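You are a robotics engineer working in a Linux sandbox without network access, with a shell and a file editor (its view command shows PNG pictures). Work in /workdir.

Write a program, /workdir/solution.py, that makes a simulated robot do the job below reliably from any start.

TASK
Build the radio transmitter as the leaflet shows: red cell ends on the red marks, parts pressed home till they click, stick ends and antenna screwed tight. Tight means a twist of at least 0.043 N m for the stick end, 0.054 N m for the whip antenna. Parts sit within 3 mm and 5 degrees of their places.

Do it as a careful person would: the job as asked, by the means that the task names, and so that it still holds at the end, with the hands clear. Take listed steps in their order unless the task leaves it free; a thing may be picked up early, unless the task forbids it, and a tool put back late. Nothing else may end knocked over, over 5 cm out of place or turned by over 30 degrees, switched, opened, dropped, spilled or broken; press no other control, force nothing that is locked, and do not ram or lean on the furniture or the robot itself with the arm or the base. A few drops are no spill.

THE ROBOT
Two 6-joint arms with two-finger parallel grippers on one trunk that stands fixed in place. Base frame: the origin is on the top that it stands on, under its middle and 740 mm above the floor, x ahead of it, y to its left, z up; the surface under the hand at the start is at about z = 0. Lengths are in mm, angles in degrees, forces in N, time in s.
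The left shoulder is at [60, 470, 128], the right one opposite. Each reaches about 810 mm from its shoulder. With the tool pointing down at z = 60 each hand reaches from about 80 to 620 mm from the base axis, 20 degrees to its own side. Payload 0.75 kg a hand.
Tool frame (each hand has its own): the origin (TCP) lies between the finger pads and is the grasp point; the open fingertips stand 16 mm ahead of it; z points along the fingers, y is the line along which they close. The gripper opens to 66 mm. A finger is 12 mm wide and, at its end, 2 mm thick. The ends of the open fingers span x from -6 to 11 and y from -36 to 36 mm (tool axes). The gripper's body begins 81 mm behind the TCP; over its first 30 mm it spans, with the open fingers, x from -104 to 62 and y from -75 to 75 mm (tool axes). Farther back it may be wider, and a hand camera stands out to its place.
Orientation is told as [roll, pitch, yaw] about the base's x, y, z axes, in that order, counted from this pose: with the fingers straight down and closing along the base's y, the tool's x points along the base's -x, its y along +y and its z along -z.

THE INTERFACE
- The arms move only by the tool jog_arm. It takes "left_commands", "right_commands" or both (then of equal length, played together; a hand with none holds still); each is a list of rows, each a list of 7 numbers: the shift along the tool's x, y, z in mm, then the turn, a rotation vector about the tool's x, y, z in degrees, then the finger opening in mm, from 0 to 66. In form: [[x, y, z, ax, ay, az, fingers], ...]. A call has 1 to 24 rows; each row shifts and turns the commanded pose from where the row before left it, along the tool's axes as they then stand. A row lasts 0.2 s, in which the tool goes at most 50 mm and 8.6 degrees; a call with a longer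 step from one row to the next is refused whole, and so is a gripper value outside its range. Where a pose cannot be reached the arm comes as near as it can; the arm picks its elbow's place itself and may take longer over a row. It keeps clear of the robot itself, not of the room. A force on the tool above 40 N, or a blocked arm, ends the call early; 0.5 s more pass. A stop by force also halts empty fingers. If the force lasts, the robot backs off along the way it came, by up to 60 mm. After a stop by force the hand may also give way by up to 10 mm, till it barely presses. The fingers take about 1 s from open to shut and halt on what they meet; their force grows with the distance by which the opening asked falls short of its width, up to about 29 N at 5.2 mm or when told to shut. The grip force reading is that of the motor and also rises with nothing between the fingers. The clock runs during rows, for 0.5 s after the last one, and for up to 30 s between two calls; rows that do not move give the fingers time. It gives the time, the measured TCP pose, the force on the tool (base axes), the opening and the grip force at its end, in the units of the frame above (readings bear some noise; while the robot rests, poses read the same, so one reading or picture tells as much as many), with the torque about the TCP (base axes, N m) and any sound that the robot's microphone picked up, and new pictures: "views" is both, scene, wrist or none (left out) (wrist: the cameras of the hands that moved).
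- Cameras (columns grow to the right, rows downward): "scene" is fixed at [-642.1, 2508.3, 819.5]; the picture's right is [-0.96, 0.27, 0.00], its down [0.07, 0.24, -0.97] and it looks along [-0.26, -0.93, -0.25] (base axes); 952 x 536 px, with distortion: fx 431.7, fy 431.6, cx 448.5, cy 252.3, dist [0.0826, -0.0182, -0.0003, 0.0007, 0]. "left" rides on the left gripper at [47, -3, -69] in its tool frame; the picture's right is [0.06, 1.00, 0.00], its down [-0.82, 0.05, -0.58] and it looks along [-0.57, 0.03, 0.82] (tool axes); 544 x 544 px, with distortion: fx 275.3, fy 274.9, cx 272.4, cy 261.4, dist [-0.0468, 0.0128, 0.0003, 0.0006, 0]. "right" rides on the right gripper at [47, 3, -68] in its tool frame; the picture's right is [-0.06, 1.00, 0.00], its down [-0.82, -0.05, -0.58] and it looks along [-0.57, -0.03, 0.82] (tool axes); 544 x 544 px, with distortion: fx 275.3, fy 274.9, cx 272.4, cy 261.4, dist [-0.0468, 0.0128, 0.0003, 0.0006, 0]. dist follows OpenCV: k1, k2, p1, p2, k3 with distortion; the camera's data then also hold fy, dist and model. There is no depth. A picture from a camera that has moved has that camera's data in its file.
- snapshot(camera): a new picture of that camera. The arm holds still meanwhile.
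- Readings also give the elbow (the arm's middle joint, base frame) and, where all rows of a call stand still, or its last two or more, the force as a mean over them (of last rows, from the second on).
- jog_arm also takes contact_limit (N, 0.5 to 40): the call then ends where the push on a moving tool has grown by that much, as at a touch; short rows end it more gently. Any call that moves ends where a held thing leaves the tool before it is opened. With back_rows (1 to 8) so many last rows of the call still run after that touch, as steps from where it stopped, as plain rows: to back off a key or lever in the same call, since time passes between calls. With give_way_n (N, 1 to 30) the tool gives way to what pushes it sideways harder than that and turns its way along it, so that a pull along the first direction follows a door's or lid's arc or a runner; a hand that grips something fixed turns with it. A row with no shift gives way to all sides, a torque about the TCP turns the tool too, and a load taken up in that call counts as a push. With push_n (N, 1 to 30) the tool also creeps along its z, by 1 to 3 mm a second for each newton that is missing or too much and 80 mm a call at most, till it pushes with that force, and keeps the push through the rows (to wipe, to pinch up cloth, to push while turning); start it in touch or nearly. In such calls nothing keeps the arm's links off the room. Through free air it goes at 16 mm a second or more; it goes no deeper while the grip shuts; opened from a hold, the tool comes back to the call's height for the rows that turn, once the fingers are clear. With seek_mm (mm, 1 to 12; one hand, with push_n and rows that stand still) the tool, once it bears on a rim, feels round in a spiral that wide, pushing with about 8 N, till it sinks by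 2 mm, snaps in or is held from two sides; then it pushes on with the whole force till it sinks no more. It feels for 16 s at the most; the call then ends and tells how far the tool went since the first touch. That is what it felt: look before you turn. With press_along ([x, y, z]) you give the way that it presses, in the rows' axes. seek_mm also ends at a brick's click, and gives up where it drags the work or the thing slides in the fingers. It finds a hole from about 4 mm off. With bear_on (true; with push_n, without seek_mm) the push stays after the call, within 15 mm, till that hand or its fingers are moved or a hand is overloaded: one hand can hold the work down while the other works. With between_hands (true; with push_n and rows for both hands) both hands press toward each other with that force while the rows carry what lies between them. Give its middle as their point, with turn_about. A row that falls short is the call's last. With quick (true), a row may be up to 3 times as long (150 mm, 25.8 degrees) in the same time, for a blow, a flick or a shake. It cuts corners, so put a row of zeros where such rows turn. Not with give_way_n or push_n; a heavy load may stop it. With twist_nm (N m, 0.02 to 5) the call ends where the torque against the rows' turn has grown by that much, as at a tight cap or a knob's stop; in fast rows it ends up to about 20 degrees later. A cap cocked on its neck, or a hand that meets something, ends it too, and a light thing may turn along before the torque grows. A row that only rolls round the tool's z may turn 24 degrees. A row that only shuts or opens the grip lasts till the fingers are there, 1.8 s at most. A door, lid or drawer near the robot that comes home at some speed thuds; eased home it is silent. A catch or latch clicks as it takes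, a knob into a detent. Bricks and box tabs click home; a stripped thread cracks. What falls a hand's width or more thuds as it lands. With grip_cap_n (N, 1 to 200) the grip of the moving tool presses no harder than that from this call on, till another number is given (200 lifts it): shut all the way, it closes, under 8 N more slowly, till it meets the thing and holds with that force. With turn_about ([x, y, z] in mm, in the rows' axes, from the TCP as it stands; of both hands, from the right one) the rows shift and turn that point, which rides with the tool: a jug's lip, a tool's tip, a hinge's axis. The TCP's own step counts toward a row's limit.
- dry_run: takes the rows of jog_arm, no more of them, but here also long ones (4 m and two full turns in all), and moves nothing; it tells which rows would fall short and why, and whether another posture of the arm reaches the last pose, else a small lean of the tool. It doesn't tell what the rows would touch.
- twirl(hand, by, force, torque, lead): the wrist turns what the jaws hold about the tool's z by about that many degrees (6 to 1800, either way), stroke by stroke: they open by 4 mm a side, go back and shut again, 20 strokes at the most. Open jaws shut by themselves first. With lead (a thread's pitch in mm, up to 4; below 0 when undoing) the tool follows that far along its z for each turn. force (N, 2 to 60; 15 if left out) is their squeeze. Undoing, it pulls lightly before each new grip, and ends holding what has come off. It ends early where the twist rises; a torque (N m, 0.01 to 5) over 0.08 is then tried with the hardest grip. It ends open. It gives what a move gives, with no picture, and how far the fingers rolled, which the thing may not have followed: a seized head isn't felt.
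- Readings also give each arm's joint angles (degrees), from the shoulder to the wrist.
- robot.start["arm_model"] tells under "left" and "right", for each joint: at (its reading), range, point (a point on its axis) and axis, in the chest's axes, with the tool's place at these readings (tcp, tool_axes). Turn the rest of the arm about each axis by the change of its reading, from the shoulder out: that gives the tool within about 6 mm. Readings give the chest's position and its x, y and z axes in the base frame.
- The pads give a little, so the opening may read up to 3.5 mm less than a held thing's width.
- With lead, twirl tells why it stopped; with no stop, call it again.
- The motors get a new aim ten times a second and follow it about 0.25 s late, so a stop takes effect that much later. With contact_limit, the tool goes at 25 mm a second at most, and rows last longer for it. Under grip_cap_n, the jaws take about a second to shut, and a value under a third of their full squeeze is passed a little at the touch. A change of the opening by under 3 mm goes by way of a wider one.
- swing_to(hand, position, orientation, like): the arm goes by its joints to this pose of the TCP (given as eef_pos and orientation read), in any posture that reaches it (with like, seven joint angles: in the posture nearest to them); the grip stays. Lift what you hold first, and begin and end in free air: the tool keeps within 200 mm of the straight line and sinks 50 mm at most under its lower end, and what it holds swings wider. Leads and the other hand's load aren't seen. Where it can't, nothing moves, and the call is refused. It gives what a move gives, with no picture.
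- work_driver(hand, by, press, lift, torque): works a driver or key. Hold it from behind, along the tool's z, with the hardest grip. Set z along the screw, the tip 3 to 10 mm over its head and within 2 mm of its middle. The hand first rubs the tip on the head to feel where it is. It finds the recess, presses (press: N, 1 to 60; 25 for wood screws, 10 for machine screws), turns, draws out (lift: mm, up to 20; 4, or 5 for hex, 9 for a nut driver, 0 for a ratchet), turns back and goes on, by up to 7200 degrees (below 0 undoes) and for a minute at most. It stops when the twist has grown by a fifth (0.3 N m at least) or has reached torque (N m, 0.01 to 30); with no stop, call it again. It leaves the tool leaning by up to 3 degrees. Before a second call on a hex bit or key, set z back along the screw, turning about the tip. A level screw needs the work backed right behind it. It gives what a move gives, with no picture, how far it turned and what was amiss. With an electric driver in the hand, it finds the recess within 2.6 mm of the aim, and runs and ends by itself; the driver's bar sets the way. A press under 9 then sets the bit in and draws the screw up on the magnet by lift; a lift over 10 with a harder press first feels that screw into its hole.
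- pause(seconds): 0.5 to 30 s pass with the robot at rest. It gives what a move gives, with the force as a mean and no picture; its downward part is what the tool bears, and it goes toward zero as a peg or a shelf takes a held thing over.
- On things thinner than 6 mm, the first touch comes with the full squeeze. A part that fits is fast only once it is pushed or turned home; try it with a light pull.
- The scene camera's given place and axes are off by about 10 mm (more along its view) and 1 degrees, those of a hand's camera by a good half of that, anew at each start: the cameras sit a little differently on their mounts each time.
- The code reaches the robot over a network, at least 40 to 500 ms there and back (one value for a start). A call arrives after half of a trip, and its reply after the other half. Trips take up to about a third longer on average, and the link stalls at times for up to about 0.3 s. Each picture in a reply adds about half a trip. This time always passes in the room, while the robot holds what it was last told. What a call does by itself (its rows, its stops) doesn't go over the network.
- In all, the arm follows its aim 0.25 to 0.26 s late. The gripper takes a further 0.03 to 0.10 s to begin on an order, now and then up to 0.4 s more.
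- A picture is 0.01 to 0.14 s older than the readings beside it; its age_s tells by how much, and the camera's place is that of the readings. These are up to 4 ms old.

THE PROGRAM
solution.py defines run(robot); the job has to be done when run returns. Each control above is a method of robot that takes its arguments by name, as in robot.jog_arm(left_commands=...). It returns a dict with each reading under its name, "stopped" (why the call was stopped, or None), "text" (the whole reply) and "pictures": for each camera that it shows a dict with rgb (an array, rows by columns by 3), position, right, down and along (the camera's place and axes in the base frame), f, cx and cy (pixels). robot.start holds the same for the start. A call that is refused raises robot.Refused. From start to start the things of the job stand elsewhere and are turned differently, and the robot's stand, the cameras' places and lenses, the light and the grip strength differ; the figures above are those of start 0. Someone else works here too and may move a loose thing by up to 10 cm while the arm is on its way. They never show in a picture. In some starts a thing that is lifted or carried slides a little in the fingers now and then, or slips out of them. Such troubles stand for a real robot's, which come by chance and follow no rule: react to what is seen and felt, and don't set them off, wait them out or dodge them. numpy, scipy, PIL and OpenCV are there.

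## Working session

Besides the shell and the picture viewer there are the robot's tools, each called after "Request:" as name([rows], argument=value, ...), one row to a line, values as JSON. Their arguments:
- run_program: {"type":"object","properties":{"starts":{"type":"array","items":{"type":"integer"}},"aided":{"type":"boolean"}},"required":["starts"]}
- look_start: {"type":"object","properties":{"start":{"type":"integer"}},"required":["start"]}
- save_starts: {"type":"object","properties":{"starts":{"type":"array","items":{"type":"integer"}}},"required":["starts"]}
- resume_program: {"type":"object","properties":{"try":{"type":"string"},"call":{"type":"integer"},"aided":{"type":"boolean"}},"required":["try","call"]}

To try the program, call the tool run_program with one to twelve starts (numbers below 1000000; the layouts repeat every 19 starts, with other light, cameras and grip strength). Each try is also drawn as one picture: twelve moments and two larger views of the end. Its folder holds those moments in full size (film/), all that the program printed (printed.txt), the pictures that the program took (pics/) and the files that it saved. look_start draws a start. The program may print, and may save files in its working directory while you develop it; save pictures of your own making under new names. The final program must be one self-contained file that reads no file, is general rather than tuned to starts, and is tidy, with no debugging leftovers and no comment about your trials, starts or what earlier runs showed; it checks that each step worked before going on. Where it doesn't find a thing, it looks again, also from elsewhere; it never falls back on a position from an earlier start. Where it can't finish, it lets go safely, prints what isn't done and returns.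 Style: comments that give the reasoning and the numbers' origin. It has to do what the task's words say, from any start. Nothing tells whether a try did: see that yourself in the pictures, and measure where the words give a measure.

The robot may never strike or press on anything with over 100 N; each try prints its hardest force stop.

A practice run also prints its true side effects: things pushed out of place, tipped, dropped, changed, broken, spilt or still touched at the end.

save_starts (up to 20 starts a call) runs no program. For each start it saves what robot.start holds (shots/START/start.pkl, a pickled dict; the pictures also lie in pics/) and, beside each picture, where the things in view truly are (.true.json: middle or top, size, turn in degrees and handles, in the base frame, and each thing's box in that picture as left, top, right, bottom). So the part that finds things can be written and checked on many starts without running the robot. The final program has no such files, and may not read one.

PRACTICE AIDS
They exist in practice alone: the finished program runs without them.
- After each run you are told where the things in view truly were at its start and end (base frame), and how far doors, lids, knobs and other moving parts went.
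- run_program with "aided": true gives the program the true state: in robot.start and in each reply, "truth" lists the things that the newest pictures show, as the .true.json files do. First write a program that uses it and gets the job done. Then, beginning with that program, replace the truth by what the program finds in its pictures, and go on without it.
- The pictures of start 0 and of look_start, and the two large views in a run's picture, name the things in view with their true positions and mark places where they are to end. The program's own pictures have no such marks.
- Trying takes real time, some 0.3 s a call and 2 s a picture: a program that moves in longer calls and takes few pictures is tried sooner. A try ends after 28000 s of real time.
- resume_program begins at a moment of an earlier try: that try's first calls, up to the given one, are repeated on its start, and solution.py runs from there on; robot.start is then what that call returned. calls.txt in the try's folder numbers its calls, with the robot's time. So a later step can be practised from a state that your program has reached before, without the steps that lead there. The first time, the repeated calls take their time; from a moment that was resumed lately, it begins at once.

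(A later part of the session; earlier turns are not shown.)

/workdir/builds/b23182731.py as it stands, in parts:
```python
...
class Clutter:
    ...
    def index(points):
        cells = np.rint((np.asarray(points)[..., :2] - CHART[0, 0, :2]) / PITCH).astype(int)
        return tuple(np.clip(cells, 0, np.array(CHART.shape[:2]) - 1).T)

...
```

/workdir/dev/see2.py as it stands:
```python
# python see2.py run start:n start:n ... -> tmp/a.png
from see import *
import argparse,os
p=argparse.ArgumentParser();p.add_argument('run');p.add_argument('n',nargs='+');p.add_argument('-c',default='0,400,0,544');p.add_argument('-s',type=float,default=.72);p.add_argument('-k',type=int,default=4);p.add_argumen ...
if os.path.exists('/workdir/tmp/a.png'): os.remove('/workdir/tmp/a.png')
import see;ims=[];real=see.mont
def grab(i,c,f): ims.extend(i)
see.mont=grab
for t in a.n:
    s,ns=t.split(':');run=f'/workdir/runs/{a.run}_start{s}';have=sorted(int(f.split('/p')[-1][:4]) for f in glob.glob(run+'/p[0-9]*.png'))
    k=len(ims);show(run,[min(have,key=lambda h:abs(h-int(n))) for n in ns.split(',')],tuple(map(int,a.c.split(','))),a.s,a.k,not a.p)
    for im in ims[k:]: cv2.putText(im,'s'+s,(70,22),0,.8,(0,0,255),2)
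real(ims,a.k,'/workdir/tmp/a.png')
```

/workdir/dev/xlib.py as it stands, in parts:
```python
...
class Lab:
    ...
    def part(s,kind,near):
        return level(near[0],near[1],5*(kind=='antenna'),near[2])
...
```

Request:
run_program(starts=[48,49,50,51,52,53,54,55,56,57,64,65], aided=true)

```text
start 48: the program ran to its end; ended at 1539 s after 619 calls; force stops 0; side effects: none; picture: runs/024_start48/film.png
truly, at the start (base frame, mm): transmitter case middle [349.0, 23.0, 20.0], turned -91.0 degrees; stick gimbal middle [456.0, -172.0, 23.0], turned -92.0 degrees; stick gimbal middle [288.0, 215.0, 23.0], turned -155.0 degrees; screen module middle [526.0, 285.0, 11.0], turned 99.0 degrees; gimbal bezel middle [161.0, 191.0, 8.0], turned 67.0 degrees; stick end middle [436.0, -110.0, 8.0], turned 160.0 degrees; button module middle [521.0, -121.0, 14.0], turned 79.0 degrees; trim wheel middle [435.0, 159.0, 8.0], turned -102.0 degrees; round cell middle [175.0, -55.0, 9.0], turned 119.0 degrees; gimbal bezel middle [375.0, 234.0, 8.0], turned -131.0 degrees; stick end middle [538.0, -235.0, 8.0], turned -60.0 degrees; button module middle [108.0, -13.0, 14.0], turned 133.0 degrees; trim wheel middle [225.0, -24.0, 8.0], turned -98.0 degrees; round cell middle [236.0, -257.0, 9.0], turned 162.0 degrees; battery cover middle [489.0, -6.0, 11.0], turned 81.0 degrees; whip antenna middle [490.0, -240.0, 48.0], turned -90.0 degrees
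truly, at the end (base frame, mm): transmitter case middle [344.0, 18.0, 20.0], turned -97.0 degrees; screen module middle [350.0, 18.0, 31.0], turned -97.0 degrees; gimbal bezel middle [347.0, -38.0, 38.0], turned 173.0 degrees; gimbal bezel middle [361.0, 73.0, 38.0], turned 173.0 degrees; battery cover middle [296.0, 24.0, 31.0], turned 83.0 degrees; whip antenna middle [490.0, -240.0, 48.0], turned -90.0 degrees; propeller tube middle [297.0, 425.0, 43.0], turned -90.0 degrees; field battery middle [225.0, 415.0, 28.0], turned -115.0 degrees; drone battery middle [290.0, -330.0, 11.0], turned -84.0 degrees; top deck middle [316.0, -410.0, 16.0], turned -90.0 degrees; cell checker middle [223.0, 488.0, 30.0], turned -90.0 degrees; field battery middle [295.0, 495.0, 28.0], turned -20.0 degrees; flight controller middle [380.0, -330.0, 4.0], turned -102.0 degrees; motor tube middle [360.0, 495.0, 28.0], turned -90.0 degrees; screw tube middle [290.0, 563.0, 26.0], turned -90.0 degrees; speed controller middle [445.0, -410.0, 4.0], turned 0.0 degrees
Trouble: the case is not where it was.
Trouble: the stick end is not where it was.
Trouble: no stick end is within reach.
Trouble: no stick end is within reach.
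Trouble: no stick end is within reach.
Trouble: the stick end is not where it was.
Giving up: the stick end is not where it was.
Not fitted: stick end, antenna.

start 49: the program ran to its end; ended at 1120 s after 483 calls; force stops 0; side effects: none; picture: runs/024_start49/film.png
truly, at the start (base frame, mm): transmitter case middle [415.0, 52.0, 20.0], turned -128.0 degrees; stick gimbal middle [388.0, 285.0, 23.0], turned 139.0 degrees; stick gimbal middle [163.0, 48.0, 23.0], turned -119.0 degrees; screen module middle [262.0, 146.0, 11.0], turned -73.0 degrees; gimbal bezel middle [375.0, 411.0, 8.0], turned -71.0 degrees; stick end middle [431.0, -211.0, 8.0], turned -3.0 degrees; button module middle [399.0, -134.0, 14.0], turned -129.0 degrees; trim wheel middle [327.0, 210.0, 8.0], turned 144.0 degrees; round cell middle [221.0, -107.0, 12.0], turned -14.0 degrees; gimbal bezel middle [215.0, 282.0, 8.0], turned -52.0 degrees; stick end middle [438.0, -152.0, 8.0], turned -14.0 degrees; button module middle [183.0, -242.0, 14.0], turned 77.0 degrees; trim wheel middle [358.0, -175.0, 8.0], turned 110.0 degrees; round cell middle [270.0, -210.0, 9.0], turned 62.0 degrees; battery cover middle [203.0, -29.0, 11.0], turned -168.0 degrees; whip antenna middle [490.0, -190.0, 48.0], turned -90.0 degrees
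truly, at the end (base frame, mm): transmitter case middle [405.0, 45.0, 20.0], turned -129.0 degrees; stick gimbal middle [448.0, 82.0, 43.0], turned 51.0 degrees; stick gimbal middle [378.0, -4.0, 43.0], turned -129.0 degrees; screen module middle [410.0, 41.0, 31.0], turned -129.0 degrees; gimbal bezel middle [378.0, -5.0, 38.0], turned -39.0 degrees; stick end middle [378.0, -4.0, 66.0], turned 53.0 degrees; button module middle [397.0, -49.0, 33.0], turned -128.0 degrees; trim wheel middle [473.0, 44.0, 38.0], turned 134.0 degrees; gimbal bezel middle [448.0, 82.0, 38.0], turned -129.0 degrees; stick end middle [448.0, 82.0, 66.0], turned 7.0 degrees; trim wheel middle [420.0, -21.0, 38.0], turned 130.0 degrees; battery cover middle [368.0, 75.0, 31.0], turned 51.0 degrees; whip antenna middle [446.0, 12.0, 73.0], turned -78.0 degrees; propeller tube middle [297.0, 475.0, 43.0], turned -90.0 degrees; top deck middle [316.0, -360.0, 16.0], turned -90.0 degrees; field battery middle [225.0, 465.0, 28.0], turned -115.0 degrees
The transmitter is built.

start 50: the program ran to its end; ended at 1104 s after 461 calls; force stops 0; side effects: none; picture: runs/024_start50/film.png
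truly, at the start (base frame, mm): transmitter case middle [323.0, 109.0, 20.0], turned -91.0 degrees; stick gimbal middle [133.0, 171.0, 23.0], turned -28.0 degrees; stick gimbal middle [423.0, 347.0, 23.0], turned -31.0 degrees; screen module middle [111.0, 252.0, 11.0], turned 169.0 degrees; gimbal bezel middle [306.0, 329.0, 8.0], turned -165.0 degrees; stick end middle [330.0, 241.0, 8.0], turned 87.0 degrees; button module middle [332.0, -134.0, 14.0], turned -92.0 degrees; trim wheel middle [456.0, 275.0, 8.0], turned -164.0 degrees; round cell middle [166.0, 94.0, 9.0], turned 90.0 degrees; gimbal bezel middle [275.0, 440.0, 8.0], turned 152.0 degrees; stick end middle [433.0, 44.0, 8.0], turned 111.0 degrees; button module middle [202.0, -84.0, 14.0], turned 51.0 degrees; trim wheel middle [563.0, -177.0, 8.0], turned -70.0 degrees; round cell middle [393.0, -33.0, 9.0], turned 179.0 degrees; battery cover middle [474.0, 51.0, 11.0], turned -91.0 degrees; whip antenna middle [490.0, -140.0, 48.0], turned -90.0 degrees
truly, at the end (base frame, mm): transmitter case middle [319.0, 113.0, 20.0], turned -90.0 degrees; stick gimbal middle [328.0, 57.0, 43.0], turned 90.0 degrees; stick gimbal middle [329.0, 169.0, 43.0], turned -91.0 degrees; screen module middle [325.0, 113.0, 31.0], turned -91.0 degrees; gimbal bezel middle [329.0, 169.0, 38.0], turned 90.0 degrees; stick end middle [328.0, 57.0, 66.0], turned 63.0 degrees; button module middle [372.0, 191.0, 33.0], turned -91.0 degrees; trim wheel middle [372.0, 71.0, 38.0], turned 165.0 degrees; gimbal bezel middle [328.0, 57.0, 38.0], turned 89.0 degrees; stick end middle [329.0, 169.0, 66.0], turned 84.0 degrees; button module middle [371.0, 35.0, 33.0], turned 90.0 degrees; trim wheel middle [372.0, 155.0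, 38.0], turned -10.0 degrees; battery cover middle [271.0, 114.0, 31.0], turned -90.0 degrees; whip antenna middle [372.0, 113.0, 73.0], turned -54.0 degrees; top deck middle [316.0, -310.0, 16.0], turned -90.0 degrees; propeller tube middle [297.0, 525.0, 43.0], turned -90.0 degrees
The transmitter is built.

start 51: the program ran to its end; ended at 1871 s after 761 calls; force stops 0; side effects: none; picture: runs/024_start51/film.png
truly, at the start (base frame, mm): transmitter case middle [334.0, 0.0, 20.0], turned -90.0 degrees; stick gimbal middle [195.0, 112.0, 23.0], turned 162.0 degrees; stick gimbal middle [177.0, 33.0, 23.0], turned -155.0 degrees; screen module middle [452.0, 182.0, 11.0], turned 2.0 degrees; gimbal bezel middle [353.0, 162.0, 8.0], turned 158.0 degrees; stick end middle [469.0, -279.0, 8.0], turned 107.0 degrees; button module middle [463.0, 60.0, 14.0], turned -122.0 degrees; trim wheel middle [541.0, -364.0, 8.0], turned -151.0 degrees; round cell middle [355.0, -140.0, 9.0], turned 156.0 degrees; gimbal bezel middle [327.0, 243.0, 8.0], turned -76.0 degrees; stick end middle [429.0, 61.0, 8.0], turned -74.0 degrees; button module middle [434.0, -250.0, 14.0], turned 46.0 degrees; round cell middle [124.0, -121.0, 9.0], turned 66.0 degrees; battery cover middle [473.0, -133.0, 11.0], turned -107.0 degrees; whip antenna middle [490.0, -240.0, 48.0], turned -90.0 degrees; flight controller middle [380.0, -330.0, 4.0], turned -102.0 degrees
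truly, at the end (base frame, mm): transmitter case middle [327.0, -12.0, 20.0], turned -94.0 degrees; stick gimbal middle [333.0, -68.0, 43.0], turned 176.0 degrees; screen module middle [333.0, -12.0, 31.0], turned -94.0 degrees; gimbal bezel middle [341.0, 44.0, 38.0], turned 86.0 degrees; button module middle [386.0, 62.0, 33.0], turned -96.0 degrees; gimbal bezel middle [333.0, -68.0, 38.0], turned -94.0 degrees; trim wheel middle [383.0, 26.0, 38.0], turned -98.0 degrees; battery cover middle [279.0, -8.0, 31.0], turned -94.0 degrees; whip antenna middle [380.0, -15.0, 74.0], turned 68.0 degrees; propeller tube middle [297.0, 425.0, 43.0], turned -90.0 degrees; field battery middle [225.0, 415.0, 28.0], turned -115.0 degrees; drone battery middle [290.0, -330.0, 11.0], turned -84.0 degrees; top deck middle [316.0, -410.0, 16.0], turned -90.0 degrees; flight controller middle [380.0, -330.0, 4.0], turned -102.0 degrees; motor tube middle [360.0, 495.0, 28.0], turned -90.0 degrees; speed controller middle [445.0, -410.0, 4.0], turned 0.0 degrees
Trouble: the cover does not go into its place.
Trouble: the case is not where it was.
Trouble: no antenna is within reach.
Trouble: no antenna is within reach.
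Trouble: the antenna is not where it was.
Trouble: the antenna is not where it was.
Trouble: the antenna is not where it was.
Giving up: the antenna is not where it was.
Not fitted: antenna.

start 52: the program ran to its end; ended at 1280 s after 531 calls; force stops 0; side effects: none; picture: runs/024_start52/film.png
truly, at the start (base frame, mm): transmitter case middle [377.0, 77.0, 20.0], turned -82.0 degrees; stick gimbal middle [353.0, 387.0, 23.0], turned 58.0 degrees; stick gimbal middle [208.0, 203.0, 23.0], turned -146.0 degrees; screen module middle [473.0, 248.0, 11.0], turned 88.0 degrees; gimbal bezel middle [247.0, 363.0, 8.0], turned -89.0 degrees; stick end middle [492.0, 31.0, 8.0], turned -129.0 degrees; button module middle [449.0, -117.0, 14.0], turned -10.0 degrees; trim wheel middle [380.0, 218.0, 8.0], turned -32.0 degrees; round cell middle [197.0, -79.0, 9.0], turned 120.0 degrees; gimbal bezel middle [168.0, 278.0, 8.0], turned 78.0 degrees; stick end middle [625.0, -161.0, 8.0], turned 163.0 degrees; button module middle [486.0, -5.0, 14.0], turned -77.0 degrees; trim wheel middle [506.0, -219.0, 8.0], turned -125.0 degrees; round cell middle [359.0, -159.0, 9.0], turned 107.0 degrees; battery cover middle [218.0, 58.0, 11.0], turned -73.0 degrees; whip antenna middle [490.0, -140.0, 48.0], turned -90.0 degrees
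truly, at the end (base frame, mm): transmitter case middle [370.0, 87.0, 20.0], turned -80.0 degrees; stick gimbal middle [390.0, 33.0, 43.0], turned 9.0 degrees; stick gimbal middle [370.0, 144.0, 43.0], turned -170.0 degrees; screen module middle [376.0, 88.0, 31.0], turned -80.0 degrees; gimbal bezel middle [370.0, 144.0, 38.0], turned -170.0 degrees; stick end middle [390.0, 33.0, 66.0], turned 172.0 degrees; button module middle [436.0, 19.0, 34.0], turned 100.0 degrees; trim wheel middle [415.0, 137.0, 38.0], turned -52.0 degrees; gimbal bezel middle [390.0, 33.0, 38.0], turned 100.0 degrees; stick end middle [370.0, 144.0, 66.0], turned 180.0 degrees; button module middle [409.0, 173.0, 33.0], turned -82.0 degrees; trim wheel middle [430.0, 55.0, 38.0], turned -84.0 degrees; battery cover middle [323.0, 79.0, 31.0], turned -80.0 degrees; whip antenna middle [422.0, 96.0, 73.0], turned -42.0 degrees; top deck middle [316.0, -310.0, 16.0], turned -90.0 degrees; propeller tube middle [297.0, 525.0, 43.0], turned -90.0 degrees
The transmitter is built.

start 53: the program ran to its end; ended at 1412 s after 594 calls; force stops 0; side effects: none; picture: runs/024_start53/film.png
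truly, at the start (base frame, mm): transmitter case middle [199.0, 58.0, 20.0], turned -158.0 degrees; stick gimbal middle [209.0, 213.0, 23.0], turned 151.0 degrees; stick gimbal middle [357.0, 205.0, 23.0], turned -10.0 degrees; screen module middle [153.0, 285.0, 11.0], turned 162.0 degrees; gimbal bezel middle [288.0, 212.0, 8.0], turned -178.0 degrees; stick end middle [362.0, -142.0, 8.0], turned -40.0 degrees; button module middle [402.0, -50.0, 14.0], turned -72.0 degrees; trim wheel middle [408.0, -162.0, 8.0], turned 64.0 degrees; round cell middle [249.0, -201.0, 9.0], turned -143.0 degrees; gimbal bezel middle [435.0, 288.0, 8.0], turned -62.0 degrees; stick end middle [154.0, -173.0, 8.0], turned 149.0 degrees; button module middle [407.0, 4.0, 14.0], turned -3.0 degrees; trim wheel middle [483.0, -119.0, 8.0], turned -48.0 degrees; round cell middle [535.0, -241.0, 9.0], turned -11.0 degrees; battery cover middle [479.0, 71.0, 11.0], turned -77.0 degrees; whip antenna middle [490.0, -190.0, 48.0], turned -90.0 degrees
truly, at the end (base frame, mm): transmitter case middle [196.0, 50.0, 20.0], turned -159.0 degrees; stick gimbal middle [147.0, 20.0, 43.0], turned 111.0 degrees; stick gimbal middle [251.0, 61.0, 43.0], turned -159.0 degrees; screen module middle [198.0, 44.0, 31.0], turned -159.0 degrees; gimbal bezel middle [147.0, 20.0, 38.0], turned -69.0 degrees; stick end middle [251.0, 61.0, 66.0], turned 11.0 degrees; button module middle [142.0, -28.0, 33.0], turned -159.0 degrees; trim wheel middle [176.0, -15.0, 38.0], turned 86.0 degrees; gimbal bezel middle [252.0, 60.0, 38.0], turned -159.0 degrees; stick end middle [147.0, 20.0, 66.0], turned 173.0 degrees; button module middle [288.0, 28.0, 33.0], turned 21.0 degrees; trim wheel middle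 [254.0, 15.0, 38.0], turned 3.0 degrees; battery cover middle [172.0, 92.0, 38.0], turned -158.0 degrees; whip antenna middle [215.0, 0.0, 73.0], turned -90.0 degrees; propeller tube middle [297.0, 475.0, 43.0], turned -90.0 degrees; top deck middle [316.0, -360.0, 16.0], turned -90.0 degrees
Trouble: the cover does not go into its place.
The transmitter is built.

start 54: the program ran to its end; ended at 1141 s after 512 calls; force stops 0; side effects: none; picture: runs/024_start54/film.png
truly, at the start (base frame, mm): transmitter case middle [237.0, 7.0, 20.0], turned 13.0 degrees; stick gimbal middle [227.0, 227.0, 23.0], turned -31.0 degrees; stick gimbal middle [455.0, -85.0, 23.0], turned -131.0 degrees; screen module middle [463.0, 370.0, 11.0], turned -34.0 degrees; gimbal bezel middle [411.0, 255.0, 8.0], turned 55.0 degrees; stick end middle [460.0, 150.0, 8.0], turned 36.0 degrees; button module middle [442.0, -158.0, 14.0], turned 86.0 degrees; trim wheel middle [321.0, -222.0, 8.0], turned -37.0 degrees; round cell middle [329.0, 169.0, 9.0], turned 26.0 degrees; gimbal bezel middle [197.0, 353.0, 8.0], turned 68.0 degrees; stick end middle [449.0, -241.0, 8.0], turned -44.0 degrees; button module middle [554.0, -268.0, 14.0], turned -49.0 degrees; trim wheel middle [258.0, -205.0, 8.0], turned -71.0 degrees; round cell middle [171.0, -161.0, 9.0], turned 152.0 degrees; battery cover middle [381.0, -18.0, 11.0], turned -91.0 degrees; whip antenna middle [490.0, -190.0, 48.0], turned -90.0 degrees
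truly, at the end (base frame, mm): transmitter case middle [231.0, 8.0, 20.0], turned 15.0 degrees; stick gimbal middle [283.0, 32.0, 43.0], turned 14.0 degrees; stick gimbal middle [174.0, 3.0, 43.0], turned -165.0 degrees; screen module middle [229.0, 14.0, 31.0], turned 14.0 degrees; gimbal bezel middle [174.0, 3.0, 38.0], turned 105.0 degrees; stick end middle [283.0, 32.0, 66.0], turned -30.0 degrees; button module middle [293.0, 79.0, 33.0], turned -164.0 degrees; trim wheel middle [258.0, 70.0, 38.0], turned 9.0 degrees; gimbal bezel middle [283.0, 32.0, 38.0], turned 105.0 degrees; stick end middle [174.0, 3.0, 66.0], turned 8.0 degrees; button module middle [142.0, 39.0, 34.0], turned 13.0 degrees; trim wheel middle [177.0, 49.0, 38.0], turned -25.0 degrees; battery cover middle [243.0, -38.0, 31.0], turned -165.0 degrees; whip antenna middle [217.0, 59.0, 73.0], turned -37.0 degrees; propeller tube middle [297.0, 475.0, 43.0], turned -90.0 degrees; top deck middle [316.0, -360.0, 16.0], turned -90.0 degrees
Trouble: the cover does not go into its place.
The transmitter is built.

start 55: the program ran to its end; ended at 1243 s after 497 calls; force stops 0; side effects: none; picture: runs/024_start55/film.png
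truly, at the start (base frame, mm): transmitter case middle [352.0, -13.0, 20.0], turned -96.0 degrees; stick gimbal middle [312.0, 209.0, 23.0], turned 30.0 degrees; stick gimbal middle [413.0, 249.0, 23.0], turned 174.0 degrees; screen module middle [460.0, 315.0, 11.0], turned 89.0 degrees; gimbal bezel middle [98.0, 148.0, 8.0], turned 31.0 degrees; stick end middle [499.0, -189.0, 8.0], turned -146.0 degrees; button module middle [405.0, -181.0, 14.0], turned 42.0 degrees; trim wheel middle [225.0, 82.0, 8.0], turned -173.0 degrees; round cell middle [183.0, 31.0, 9.0], turned -83.0 degrees; gimbal bezel middle [459.0, 175.0, 8.0], turned -76.0 degrees; stick end middle [369.0, -164.0, 8.0], turned -137.0 degrees; button module middle [509.0, 35.0, 14.0], turned 113.0 degrees; trim wheel middle [376.0, -232.0, 8.0], turned -155.0 degrees; round cell middle [164.0, -123.0, 9.0], turned -172.0 degrees; battery cover middle [464.0, 19.0, 11.0], turned -90.0 degrees; whip antenna middle [490.0, -240.0, 48.0], turned -90.0 degrees
truly, at the end (base frame, mm): transmitter case middle [348.0, -12.0, 20.0], turned -99.0 degrees; stick gimbal middle [366.0, 42.0, 43.0], turned 81.0 degrees; stick gimbal middle [349.0, -69.0, 43.0], turned -9.0 degrees; screen module middle [354.0, -13.0, 31.0], turned -98.0 degrees; gimbal bezel middle [349.0, -69.0, 38.0], turned -9.0 degrees; stick end middle [366.0, 42.0, 66.0], turned -45.0 degrees; trim wheel middle [406.0, 21.0, 38.0], turned 178.0 degrees; gimbal bezel middle [366.0, 42.0, 38.0], turned -99.0 degrees; button module middle [412.0, 57.0, 33.0], turned 80.0 degrees; trim wheel middle [394.0, -62.0, 38.0], turned -134.0 degrees; battery cover middle [300.0, -5.0, 31.0], turned -99.0 degrees; whip antenna middle [400.0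, -20.0, 73.0], turned -91.0 degrees; propeller tube middle [297.0, 425.0, 43.0], turned -90.0 degrees; field battery middle [225.0, 415.0, 28.0], turned -115.0 degrees; drone battery middle [290.0, -330.0, 11.0], turned -84.0 degrees; top deck middle [316.0, -410.0, 16.0], turned -90.0 degrees
Trouble: the bezel is not where it was.
The transmitter is built.

start 56: the program ran to its end; ended at 1368 s after 526 calls; force stops 0; side effects: none; picture: runs/024_start56/film.png
truly, at the start (base frame, mm): transmitter case middle [288.0, 20.0, 20.0], turned 179.0 degrees; stick gimbal middle [301.0, 184.0, 23.0], turned -120.0 degrees; stick gimbal middle [406.0, 292.0, 23.0], turned 29.0 degrees; screen module middle [446.0, 221.0, 11.0], turned -108.0 degrees; gimbal bezel middle [376.0, 370.0, 8.0], turned -74.0 degrees; stick end middle [443.0, -82.0, 8.0], turned -170.0 degrees; button module middle [442.0, -142.0, 14.0], turned 179.0 degrees; trim wheel middle [418.0, 20.0, 8.0], turned 144.0 degrees; round cell middle [107.0, 91.0, 9.0], turned 159.0 degrees; gimbal bezel middle [124.0, 191.0, 8.0], turned 110.0 degrees; stick end middle [471.0, -242.0, 8.0], turned -25.0 degrees; button module middle [403.0, -112.0, 14.0], turned -122.0 degrees; trim wheel middle [159.0, -169.0, 8.0], turned 27.0 degrees; round cell middle [263.0, -125.0, 14.0], turned -156.0 degrees; battery cover middle [473.0, 73.0, 11.0], turned -94.0 degrees; whip antenna middle [490.0, -190.0, 48.0], turned -90.0 degrees
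truly, at the end (base frame, mm): transmitter case middle [284.0, 17.0, 20.0], turned 178.0 degrees; stick gimbal middle [228.0, 9.0, 43.0], turned -93.0 degrees; stick gimbal middle [340.0, 5.0, 43.0], turned -3.0 degrees; screen module middle [284.0, 11.0, 31.0], turned 178.0 degrees; gimbal bezel middle [340.0, 5.0, 38.0], turned 88.0 degrees; stick end middle [340.0, 5.0, 66.0], turned -136.0 degrees; button module middle [203.0, -46.0, 44.0], turned 177.0 degrees; trim wheel middle [240.0, -35.0, 38.0], turned 83.0 degrees; gimbal bezel middle [228.0, 9.0, 38.0], turned 178.0 degrees; stick end middle [228.0, 9.0, 66.0], turned 37.0 degrees; button module middle [360.0, -39.0, 33.0], turned 178.0 degrees; trim wheel middle [324.0, -38.0, 38.0], turned 26.0 degrees; battery cover middle [286.0, 65.0, 31.0], turned -2.0 degrees; whip antenna middle [282.0, -36.0, 73.0], turned -113.0 degrees; propeller tube middle [297.0, 475.0, 43.0], turned -90.0 degrees; top deck middle [316.0, -360.0, 16.0], turned -90.0 degrees
Trouble: the cover does not go into its place.
The transmitter is built.

start 57: the program ran to its end; ended at 1174 s after 476 calls; force stops 0; side effects: none; picture: runs/024_start57/film.png
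truly, at the start (base frame, mm): transmitter case middle [334.0, 50.0, 20.0], turned -90.0 degrees; stick gimbal middle [171.0, 247.0, 23.0], turned 12.0 degrees; screen module middle [235.0, 196.0, 11.0], turned -81.0 degrees; gimbal bezel middle [310.0, 246.0, 8.0], turned 152.0 degrees; stick end middle [468.0, 207.0, 8.0], turned -179.0 degrees; button module middle [211.0, -308.0, 14.0], turned 172.0 degrees; trim wheel middle [507.0, -56.0, 8.0], turned 178.0 degrees; round cell middle [102.0, -30.0, 9.0], turned -158.0 degrees; gimbal bezel middle [98.0, 92.0, 8.0], turned -10.0 degrees; stick end middle [393.0, -71.0, 8.0], turned -162.0 degrees; button module middle [364.0, -212.0, 14.0], turned -86.0 degrees; trim wheel middle [437.0, -216.0, 8.0], turned -92.0 degrees; round cell middle [219.0, -5.0, 9.0], turned -114.0 degrees; battery cover middle [444.0, -28.0, 11.0], turned -97.0 degrees; whip antenna middle [490.0, -190.0, 48.0], turned -90.0 degrees; nose camera middle [457.0, -282.0, 11.0], turned -60.0 degrees
truly, at the end (base frame, mm): transmitter case middle [331.0, 56.0, 20.0], turned -89.0 degrees; stick gimbal middle [340.0, 113.0, 43.0], turned -179.0 degrees; stick gimbal middle [342.0, 1.0, 43.0], turned 2.0 degrees; screen module middle [337.0, 57.0, 31.0], turned -89.0 degrees; gimbal bezel middle [340.0, 113.0, 38.0], turned 91.0 degrees; stick end middle [340.0, 113.0, 66.0], turned 161.0 degrees; button module middle [382.0, 136.0, 33.0], turned -89.0 degrees; trim wheel middle [383.0, 100.0, 38.0], turned -151.0 degrees; gimbal bezel middle [342.0, 1.0, 38.0], turned -89.0 degrees; stick end middle [342.0, 1.0, 66.0], turned -155.0 degrees; button module middle [386.0, -20.0, 34.0], turned -89.0 degrees; trim wheel middle [385.0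, 16.0, 38.0], turned -61.0 degrees; battery cover middle [283.0, 55.0, 31.0], turned -89.0 degrees; whip antenna middle [384.0, 58.0, 73.0], turned -107.0 degrees; propeller tube middle [297.0, 475.0, 43.0], turned -90.0 degrees; top deck middle [316.0, -360.0, 16.0], turned -90.0 degrees
The transmitter is built.

start 64: the program ran to its end; ended at 1290 s after 541 calls; force stops 0; side effects: none; picture: runs/024_start64/film.png
truly, at the start (base frame, mm): transmitter case middle [272.0, 158.0, 20.0], turned -94.0 degrees; stick gimbal middle [190.0, 400.0, 23.0], turned -123.0 degrees; stick gimbal middle [293.0, 483.0, 23.0], turned -24.0 degrees; screen module middle [422.0, 265.0, 11.0], turned -38.0 degrees; gimbal bezel middle [152.0, 234.0, 8.0], turned 3.0 degrees; stick end middle [369.0, 114.0, 8.0], turned -9.0 degrees; button module middle [349.0, 22.0, 14.0], turned 166.0 degrees; trim wheel middle [438.0, -111.0, 8.0], turned 150.0 degrees; round cell middle [383.0, -105.0, 9.0], turned -102.0 degrees; gimbal bezel middle [437.0, 455.0, 8.0], turned 119.0 degrees; stick end middle [587.0, -161.0, 8.0], turned 95.0 degrees; button module middle [496.0, 53.0, 14.0], turned -41.0 degrees; trim wheel middle [185.0, -110.0, 8.0], turned 19.0 degrees; round cell middle [77.0, 100.0, 9.0], turned -41.0 degrees; battery cover middle [453.0, 134.0, 11.0], turned 91.0 degrees; whip antenna middle [490.0, -90.0, 48.0], turned -90.0 degrees
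truly, at the end (base frame, mm): transmitter case middle [266.0, 165.0, 20.0], turned -91.0 degrees; stick gimbal middle [275.0, 109.0, 43.0], turned 179.0 degrees; stick gimbal middle [277.0, 220.0, 43.0], turned -1.0 degrees; screen module middle [272.0, 165.0, 31.0], turned -91.0 degrees; gimbal bezel middle [275.0, 109.0, 38.0], turned 89.0 degrees; stick end middle [275.0, 109.0, 66.0], turned -123.0 degrees; button module middle [318.0, 86.0, 33.0], turned 90.0 degrees; trim wheel middle [320.0, 206.0, 38.0], turned -122.0 degrees; gimbal bezel middle [277.0, 221.0, 38.0], turned 0.0 degrees; stick end middle [277.0, 220.0, 66.0], turned 161.0 degrees; button module middle [320.0, 242.0, 33.0], turned -90.0 degrees; trim wheel middle [319.0, 122.0, 38.0], turned 19.0 degrees; battery cover middle [218.0, 165.0, 31.0], turned 89.0 degrees; whip antenna middle [319.0, 164.0, 73.0], turned -27.0 degrees; quadcopter frame middle [365.0, -430.0, 36.0], turned -90.0 degrees; top deck middle [316.0, -260.0, 16.0], turned -90.0 degrees
Trouble: the wheel is not where it was.
The transmitter is built.

start 65: the program ran to its end; ended at 1410 s after 563 calls; force stops 0; side effects: none; picture: runs/024_start65/film.png
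truly, at the start (base frame, mm): transmitter case middle [324.0, 63.0, 20.0], turned -89.0 degrees; stick gimbal middle [144.0, -57.0, 23.0], turned 106.0 degrees; stick gimbal middle [118.0, 139.0, 23.0], turned 123.0 degrees; screen module middle [273.0, 257.0, 11.0], turned 125.0 degrees; gimbal bezel middle [320.0, 347.0, 8.0], turned 84.0 degrees; stick end middle [412.0, -108.0, 8.0], turned 44.0 degrees; button module middle [506.0, -99.0, 14.0], turned 150.0 degrees; round cell middle [571.0, -265.0, 9.0], turned 138.0 degrees; gimbal bezel middle [415.0, 294.0, 8.0], turned 104.0 degrees; stick end middle [412.0, -215.0, 8.0], turned -8.0 degrees; trim wheel middle [279.0, -188.0, 8.0], turned 46.0 degrees; round cell middle [456.0, -98.0, 9.0], turned -84.0 degrees; battery cover middle [470.0, 128.0, 11.0], turned -79.0 degrees; whip antenna middle [490.0, -190.0, 48.0], turned -90.0 degrees; drone battery middle [290.0, -280.0, 11.0], turned -84.0 degrees; flight controller middle [380.0, -280.0, 4.0], turned -102.0 degrees
truly, at the end (base frame, mm): transmitter case middle [317.0, 65.0, 20.0], turned -87.0 degrees; stick gimbal middle [324.0, 121.0, 43.0], turned -176.0 degrees; stick gimbal middle [329.0, 9.0, 43.0], turned -177.0 degrees; screen module middle [323.0, 65.0, 31.0], turned -87.0 degrees; gimbal bezel middle [324.0, 121.0, 38.0], turned 3.0 degrees; button module middle [366.0, 145.0, 34.0], turned -88.0 degrees; trim wheel middle [367.0, 109.0, 38.0], turned -58.0 degrees; gimbal bezel middle [329.0, 9.0, 38.0], turned 93.0 degrees; stick end middle [329.0, 9.0, 66.0], turned 61.0 degrees; button module middle [374.0, -10.0, 34.0], turned -87.0 degrees; trim wheel middle [372.0, 25.0, 38.0], turned 50.0 degrees; battery cover middle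 [269.0, 62.0, 31.0], turned -87.0 degrees; whip antenna middle [370.0, 67.0, 73.0], turned -49.0 degrees; propeller tube middle [297.0, 475.0, 43.0], turned -90.0 degrees; top deck middle [316.0, -360.0, 16.0], turned -90.0 degrees; field battery middle [225.0, 465.0, 28.0], turned -115.0 degrees
Trouble: the cover does not go into its place.
The transmitter is built.
```

```bash
cd /workdir; cat > dev/part.sh <<'E'
#!/bin/bash
# part.sh run kind nth [exclude] : the log of the nth plan for a kind
awk -v k="PLAN $2" -v n=$3 '/PLAN /{on=0} index($0,k){c++; if(c==n) on=1} on' /workdir/runs/$1*/log.txt | grep -v -E "STATE|${4:-   case|   down|   part|   held|\* jog}" | sed -E 's/change \[[^]]*\] vs ideal//; s/ +/ /g; s/\[ /[/g; s/^\[([0-9]+) [0-9]+s\]/\1/; s/ aim \[[^]]*\]//' | cut -c1-${5:-110}
E
chmod +x dev/part.sh; for s in 48 49 50 51 52 53 54 55 56 57 64 65; do echo -n "$s: "; grep -h "ENTERED\|NO SNAP\|TROUBLE" runs/024_start$s/log.txt | sed -E 's/^\[([0-9]+) [0-9]+s\] +/\1 /; s/^[0-9]+ ENTERED //; s/ [0-9.]+$//; s/TROUBLE.*/T/' | grep -v " 0$"| tr '\n' ';'; grep -h "PLAN cover" runs/024_start$s/log.txt | sed -E 's/.*\] (left|right)/\1/; s/\[.*//' | tr '\n' ';'; echo; done; dev/part.sh 024_start53 cover 1 | head -40
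```

```text
48: cell 2;bezel 1;361 T;417 T;466 T;515 T;564 T;616 T;right 0 -20 4.93  ;
49: left 0 0 0.17  ;
50: left 180 -10 1.50  ;
51: cell 2;cell 1;267 T;stick end 1;566 T;616 T;665 T;686 T;722 T;758 T;right 0 0 0.00  ;right 0 0 0.00  ;
52: wheel 1;stick end 1;left 180 0 0.00  ;
53: cell 2;259 T;cover 2;325 NO SNAP cover;left 180 -10 1.13  ;left 180 -10 1.13  ;
54: 221 T;right 0 0 0.06  ;right 0 0 0.02  ;
55: bezel 3;276 T;left 180 -20 4.13  ;
56: 88 NO SNAP button;245 T;left 180 0 0.63  ;left 180 0 0.02  ;
57: wheel 2;right 0 -10 1.17  ;
64: 110 T;cover 1;left 180 0 0.01  ;
65: 247 T;gimbal 1;bezel 1;left 180 0 0.01  ;left 180 0 0.00  ;
198 PLAN cover [478.42 68.19] left 180 -10 1.13 [0. -42.] 180.00
209 seen offset [2.52 -2.7 54. -0.6 -0.13 0.37]
210 seen offset [-1.55 -0.72 39.93 -0.14 0.06 -0.13]
211 seen offset [-0.8 0.8 37.32 -0.05 0.15 -0.2 ]
212 seen offset [0.03 -0.15 38.15 -0. -0.05 0.16]
213 sink to 32.00 [0.05 -0.99 32.48 -0.11 0.02 0.03] F [0.7 -1.1 2.2]
214 sink to 27.48 [-0.27 -0.58 30.3 -0.32 0.21 -0.01] F [1. 2.1 6.2]
215 sink to 25.30 [-0.53 -0.62 28.6 -0.43 0.2 -0.18] F [1.6 -0.3 5. ]
216 seen offset [-0.59 -0.8 28.38 -0.37 2.67 -0.06]
216 BLOCKED cover 32.22
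218 seen offset [1.13 1.11 39.36 -0.05 -0.17 -0.06]
219 seen offset [0.04 0.82 37.99 0.09 0.1 0.05]
220 sink to 32.00 [0.27 0.21 33.38 -0.23 -0.02 -0.26] F [0.3 -0.6 2.2]
221 sink to 28.38 [-0.05 -0.52 31.39 -0.42 0.07 -0.22] F [1. -0.3 4.9]
222 seen offset [-0. -0.46 30.93 -0.42 0.09 -0.2 ]
222 BLOCKED cover 31.17
224 seen offset [-1.6 -2.38 41.58 -0.25 0.62 -0.35]
225 seen offset [-0.21 -1.04 38.7 -0.14 0.22 -0.34]
226 seen offset [0.05 0.54 37.69 0.16 -0.08 0.03]
227 sink to 32.00 [0.86 0.64 32.4 -0.26 -0.01 -0.17] F [1.1 -1.6 3.6]
228 sink to 27.40 [-0.65 -0.17 28.4 -0.22 -0.03 0.47] F [1.3 -0.5 3.9]
229 sink to 23.40 [-0.3 -0.51 26.32 -0.33 0.06 0.3 ] F [0. 1.2 13. ]
230 sink to 21.32 [-0.18 -0.65 26.21 -0.54 0.06 0.23] F [-1.2 1.8 18.9]
231 seen offset [-1.35 -0.79 26.06 -0.37 4.38 0.2 ]
231 BLOCKED cover 32.30
233 seen offset [1.35 2.49 36.47 0.03 -0.35 -0.13]
234 seen offset [0.61 0.51 37.13 0. -0.04 0.15]
235 sink to 32.00 [-1.31 -1.16 33.37 -0.11 0.14 -0.22] F [0.5 -0.7 1.7]
236 sink to 28.37 [0.2 -0.76 31.25 -0.19 -0.07 0.31] F [-0.4 -0.8 4. ]
237 sink to 26.25 [0.12 -0.47 30.36 -0.29 0.02 0.33] F [0.9 -1.4 4.8]
238 seen offset [0.04 -0.44 29.75 -0.27 1.31 0.29]
238 BLOCKED cover 31.67
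240 seen offset [0.18 -1.67 41.12 -0.15 0. 0.26]
241 seen offset [-0.33 -0.02 38.66 0.14 -0.01 0.02]
242 sink to 32.00 [0.76 1.8 34.66 -0.07 0.06 -0.03] F [-0.3 -1.4 5.7]
243 sink to 29.66 [0.48 1.24 33.56 -0.17 0.06 0.08] F [0.5 1.6 9.1]
244 seen offset [0.6 0.92 32.6 -0.14 0.03 -0.28]
244 BLOCKED cover 32.67
246 seen offset [-0.05 1.03 39.82 -0. -0.06 -0.22]
247 seen offset [1.64 -0.79 39.35 -0.13 -0.11 0.09]
```

```bash
cd /workdir/dev; for s in 51 54 56 65; do echo == $s; ./part.sh 024_start$s cover 1 | grep -B1 -E "BLOCKED|ENTERED" | grep -v "^--" | paste - - ; ./part.sh 024_start$s cover 2 | grep -B1 -E "BLOCKED|ENTERED" | grep -v "^--" | paste - - ; done; for s in 48 49 50 52 55 57 64; do echo -n "$s "; ./part.sh 024_start$s cover 1 | grep -B1 -E "BLOCKED|ENTERED" | grep -v "^--" | paste - - ; done; python see2.py 024 53:212,222,231 65:210,216,222 -c 60,400,60,480 -s 0.8 -k 3
```

```text
== 51
225 seen offset [0.2 -0.23 27.46 -0.34 -2.69 -0.39]	225 BLOCKED cover 31.33
232 seen offset [2.12 0.2 29.37 -0.38 -0.46 0.06]	232 BLOCKED cover 30.11
238 seen offset [2.33 -0.19 27.03 -0.31 -2.33 -0.32]	238 BLOCKED cover 30.38
247 seen offset [0.61 -0.17 27.73 -0.08 -2.46 -0.26]	247 BLOCKED cover 31.21
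253 seen offset [-0.05 0.26 30.92 0.02 0.1 -0.13]	253 BLOCKED cover 31.06
258 seen offset [0.18 -0.22 32.44 0.03 -0.16 0.19]	258 BLOCKED cover 32.67
266 seen offset [2.13 -0.49 31.17 -0.3 -1.01 0.17]	266 BLOCKED cover 32.66
304 seen offset [-0.33 0.23 28.34 0.22 0.13 0.17]	304 ENTERED cover 0 28.58
== 54
184 seen offset [0.84 0.78 31.33 0.09 -0.29 0.15]	184 BLOCKED cover 31.75
190 seen offset [1.26 0.79 30.11 0.18 -0.48 0.15]	190 BLOCKED cover 30.83
197 seen offset [-0.24 0.3 30.38 0.37 -0.38 0.19]	197 BLOCKED cover 31.01
203 seen offset [1.19 0.54 29.3 0.17 -2.06 -0.21]	203 BLOCKED cover 32.24
208 seen offset [-0.14 0.76 30.62 0.28 -0.16 0.12]	208 BLOCKED cover 30.91
215 seen offset [1.19 0.47 28.67 0.43 -2.3 -0.07]	215 BLOCKED cover 32.01
220 seen offset [0.23 0.12 30.04 0.28 -0.5 -0.15]	220 BLOCKED cover 30.82
260 seen offset [0.46 0.53 19.48 0.01 -0.11 0.09]	260 ENTERED cover 0 19.64
== 56
203 seen offset [-0.36 0.35 28.97 0.21 2.52 -0.03]	203 BLOCKED cover 32.56
209 seen offset [-1.18 0.21 28.41 0.13 3.07 0.17]	209 BLOCKED cover 32.76
214 seen offset [0.69 0.46 30.58 0.29 0.2 -0.03]	214 BLOCKED cover 30.93
221 seen offset [-1.44 0.21 26.82 0.22 4.48 0.24]	221 BLOCKED cover 33.17
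228 seen offset [-0.9 0.41 26.86 0.24 4.24 0.22]	228 BLOCKED cover 32.87
237 seen offset [-0.58 0.52 26.85 0.26 4.01 0.16]	237 BLOCKED cover 32.56
244 seen offset [-0.43 0.54 30.87 0.31 1.15 0. ]	244 BLOCKED cover 32.57
282 seen offset [-0.28 -0.03 20.07 0.01 -0.14 0.16]	282 ENTERED cover 0 20.28
== 65
211 seen offset [-1.57 -0.82 31.1 -0.24 0.43 0.29]	211 BLOCKED cover 31.76
216 seen offset [-0.15 0.24 31.76 -0.14 0.06 0.01]	216 BLOCKED cover 31.88
221 seen offset [-1.14 0.11 30.73 -0.42 1.32 0.08]	221 BLOCKED cover 32.69
228 seen offset [-2.53 -0.63 31.18 -0.01 0.46 -0.06]	228 BLOCKED cover 31.83
234 seen offset [-0.72 -0.52 30.77 -0.2 0.54 0.2 ]	234 BLOCKED cover 31.58
240 seen offset [-1.95 -0.89 32.54 -0.23 -0.35 0.45]	240 BLOCKED cover 33.08
246 seen offset [0.32 0.16 32.3 -0.11 0.2 0.05]	246 BLOCKED cover 32.60
284 seen offset [-0.38 -0.32 19.72 0.14 -0.21 0.22]	284 ENTERED cover 0 20.06
48 221 seen offset [3.4 0.33 20.66 -0.37 0.92 0.58]	221 ENTERED cover 0 22.05
49 219 seen offset [0.18 0.48 20.92 -0.17 0.19 -0.18]	219 ENTERED cover 0 21.24
50 208 seen offset [-0.21 -0.18 18.9 0.23 -0.02 -0.05]	208 ENTERED cover 0 18.99
52 203 seen offset [-0.05 -0.06 19. -0.01 0.26 -0. ]	203 ENTERED cover 0 19.37
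55 196 seen offset [-0.19 -0.04 20.36 -0.02 0.14 0.35]	196 ENTERED cover 0 20.57
57 217 seen offset [-0.29 0.68 21.14 -0.11 -0.25 -0.21]	217 ENTERED cover 0 21.53
64 236 seen offset [-1.42 -1.98 32.09 -0.15 0.23 0.21]	236 BLOCKED cover 32.45
245 seen offset [0.04 0.02 19.33 -0.15 0.03 0.14]	245 ENTERED cover 1 19.41
```

View /workdir/tmp/a.png

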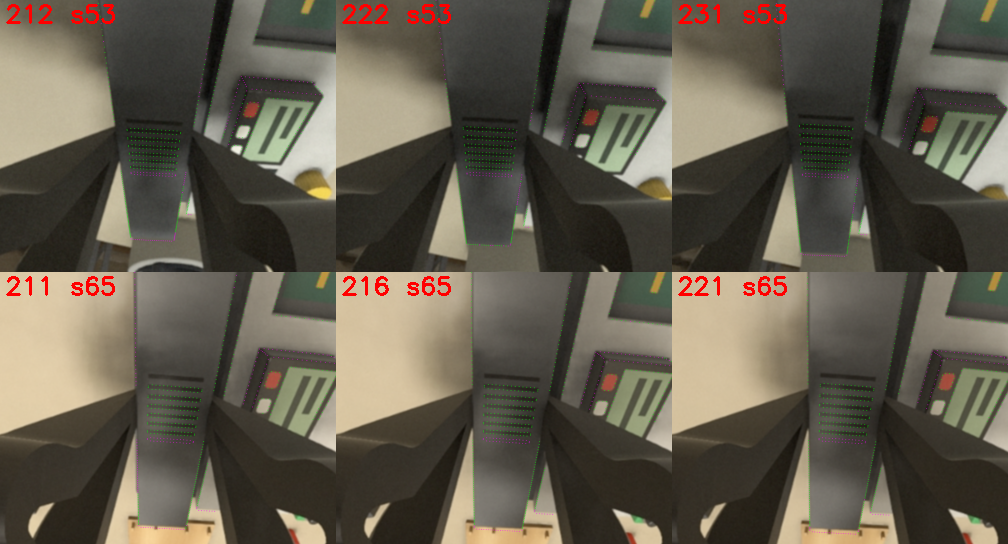

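```bash
cd /workdir/dev; ./part.sh 024_start53 cover 2 | tail -22; echo; for n in 1 2; do ./part.sh 024_start56 button $n "   down|\* jog" | grep -q "NO SNAP" && ./part.sh 024_start56 button $n "   down|\* jog"; done
```

```text
311 seen offset [-0.01 -0.66 40.53 -0.29 0.04 0.03]
312 sink to 32.00 [0.04 1.94 32.88 -0.37 -0. 0.34] F [0.2 -0.8 1.7]
313 sink to 27.88 [-0.5 0.07 30.07 -0.08 -0.1 0.15] F [-1.1 3.5 2.2]
314 sink to 25.07 [-1.06 0.38 27.47 -0.58 -0.03 -0.25] F [0.3 -1.4 4.8]
315 sink to 22.47 [-0.83 -0.22 25.28 -0.47 -0.04 -0.07] F [-2.9 4.7 3.9]
316 sink to 20.28 [-1.02 -0.41 25.02 -0.68 0.16 -0.19] F [-0.2 0.4 15.5]
317 seen offset [-0.65 -0.86 24.34 -0.44 -3.76 -0.13]
317 ENTERED cover 2 29.73
318 press 10 [173.35 96.83 38.46] F [2.1 -0.8 13.3] 
319 press 18 [173.09 96.99 38.35] F [1.3 -2.9 17.5] 
320 press 25 [172.82 97.41 38.31] F [0.2 -2.8 22.5] 
321 press 31 [172.52 97.52 37.99] F [3. -5.9 30.5] 
322 press 37 [172.21 97.59 37.84] F [3.1 -9.7 34.4] 
325 LEFT AT cover 0.48 151.45 [0.63 0.82 26.69 0.17 -1.43 -0.09]
325 NO SNAP cover
331 press 10 [176.97 97.51 49.68] F [0.1 -4.1 12.8] 
332 press 18 [176.92 97.62 49.55] F [0.1 -3.9 19. ] 
333 press 25 [176.66 97.73 49.53] F [-0.5 -2.5 23.7] 
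334 press 31 [176.5 97.99 49.62] F [0.2 -7.2 32.6] 
335 press 37 [176.23 98.27 49.51] F [1.9 -9. 35.1] 
337 LEFT AT cover 0.71 221.76 [-0.2 0.59 26.15 0.01 -2.72 -0.03]
337 DONE cover False 

66 PLAN button [449.48 -136.82] right 90 0 0.01 [78. 59.] 180.00
68 part 0.85 60.02 [-1.26 0.24 0.04 -0.01 0. -2.36]
74 held 0.72 50.77 [-0.05 1.08 -0.53 -0.03 0. 0.07] w 14.80 
75 held 0.55 38.70 [-0.08 0.78 -0.5 -0.86 0.06 0.03] w 14.80 
75 case 0.77 112.42 [0.3 2.53 3.55 -0.01 -0.07 -0.05]
75 seen offset [0.04 2.41 44.9 0.25 0.05 -0.03]
76 held 0.72 50.49 [-0.06 1.03 -0.69 -0.82 0.04 0.04] w 14.80 
76 case 0.84 118.91 [0.39 0.52 3.91 -0.01 -0.08 0.02]
76 seen offset [1.78 0.02 33.45 -0.16 -0.31 -0.07]
77 held 0.75 52.12 [-0.04 1.07 -0.82 -0.9 0.01 0.07] w 14.80 
77 case 0.85 110.40 [0.32 0.2 3.52 -0.01 -0.05 -0.02]
77 seen offset [-0.51 -0.44 31.72 -0.25 -0. 0.22]
78 sink to 27.50 [-0.27 0.04 29.01 0.25 -0.03 0.23] F [-0.8 0.2 0.8]
79 sink to 24.01 [-0.16 0.33 27.21 0.23 -0.02 -0.09] F [-0.2 -0.8 7.4]
80 held 0.75 52.56 [-0.05 1.01 -0.64 -0.57 0.02 0.06] w 14.80 
80 case 0.82 114.56 [0.18 0.18 3.75 -0. -0.06 -0.03]
80 seen offset [0.15 0.56 26.86 0.23 -0.03 -0.05]
80 ENTERED button 0 26.90
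81 press 10 [213.46 -29.69 44.25] F [1.4 1.2 8.2] 
82 press 18 [213.34 -30.27 44.17] F [1.7 4.4 17. ] 
83 press 25 [213.35 -30.67 44.17] F [0.7 2.4 22. ] 
84 press 31 [212.96 -31.86 43.16] F [1.8 4.1 25.9] 
85 press 37 [212.27 -33.51 41.74] F [1.7 7. 30.6] 
88 case 0.64 153.53 [-0.86 -0.72 3.91 -0.01 -0.05 0.07]
88 LEFT AT button 0.26 17.28 [-0.66 -0.32 18.98 -0.06 -0.52 0.49]
88 NO SNAP button
91 press 10 [213.92 -30.85 57.1 ] F [0.3 3.6 8.2] 
92 press 18 [213.32 -32.25 57.13] F [1.6 3.4 15.8] 
93 press 25 [213.1 -33.48 57. ] F [2.5 5.4 22.6] 
94 press 31 [212.74 -35.06 56.72] F [2.6 5.2 30.9] 
95 press 37 [212.66 -37.65 56.46] F [2.9 5.2 37.1] 
97 case 0.55 113.33 [0.45 -0.88 0.05 0.02 -0.01 0.04]
97 LEFT AT button 0.15 8.90 [0.04 -0.03 20.02 -0.01 -0.01 0.2 ]
97 DONE button False 
```

```bash
cd /workdir/dev; python see2.py 024 56:75,77,80,88 -c 0,440,0,544 -s 0.9 -k 2; grep -h "   case" ../runs/024_start56/log.txt | sed -E 's/\[([0-9]+) [0-9]+s\] +case/\1/; s/ +/ /g; s/\[ ?//' | awk '{printf "%s:%s ", $1,$6}' | cut -c1-900
```

```text
54:0.04 55:0.19 56:0.12 60:0.22 66:0.14 75:3.55 76:3.91 77:3.52 80:3.75 88:3.91 97:0.05 105:-0.42 106:-0.24 111:-0.29 116:-0.61 124:0.55 125:-0.28 126:-0.38 127:-0.46 132:-0.04 135:-0.41 143:0.27 144:0.7 148:0.7 151:0.23 158:0.65 159:0.69 163:0.76 169:0.77 178:-0.07 179:0.18 180:0.16 181:-0.11 185:0.05 190:0. 198:0.62 199:0.23 203:0.51 205:0.47 209:0.75 211:0.24 214:0.6 216:0.26 221:0.52 223:0.58 228:0.61 230:0.78 231:0.39 232:0.47 237:0.46 239:0.56 240:0.13 241:0.58 244:0.56 276:0.63 277:0.24 278:0.37 282:0.7 285:0.23 292:-0.17 293:-0.16 294:-0.02 298:-0.06 301:0.01 308:0.19 309:0.13 310:0.09 311:0.16 316:0.11 319:0.27 326:0.1 327:0.02 331:0.31 334:-0.08 342:-0.15 343:-0.26 347:-0.13 350:-0.19 359:0.26 360:0.67 363:0.79 366:0. 368:-0.09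 370:-0.19 374:-0.4 379:-0.27 383:-0.36 388:0.06 392:-0.14 396:-0.15 400:0.02 405:-0.05 412:-0.27 420:-0.09 421:-0.66 424:0.09 427:-0.04 429:-0.52 431:-0
```

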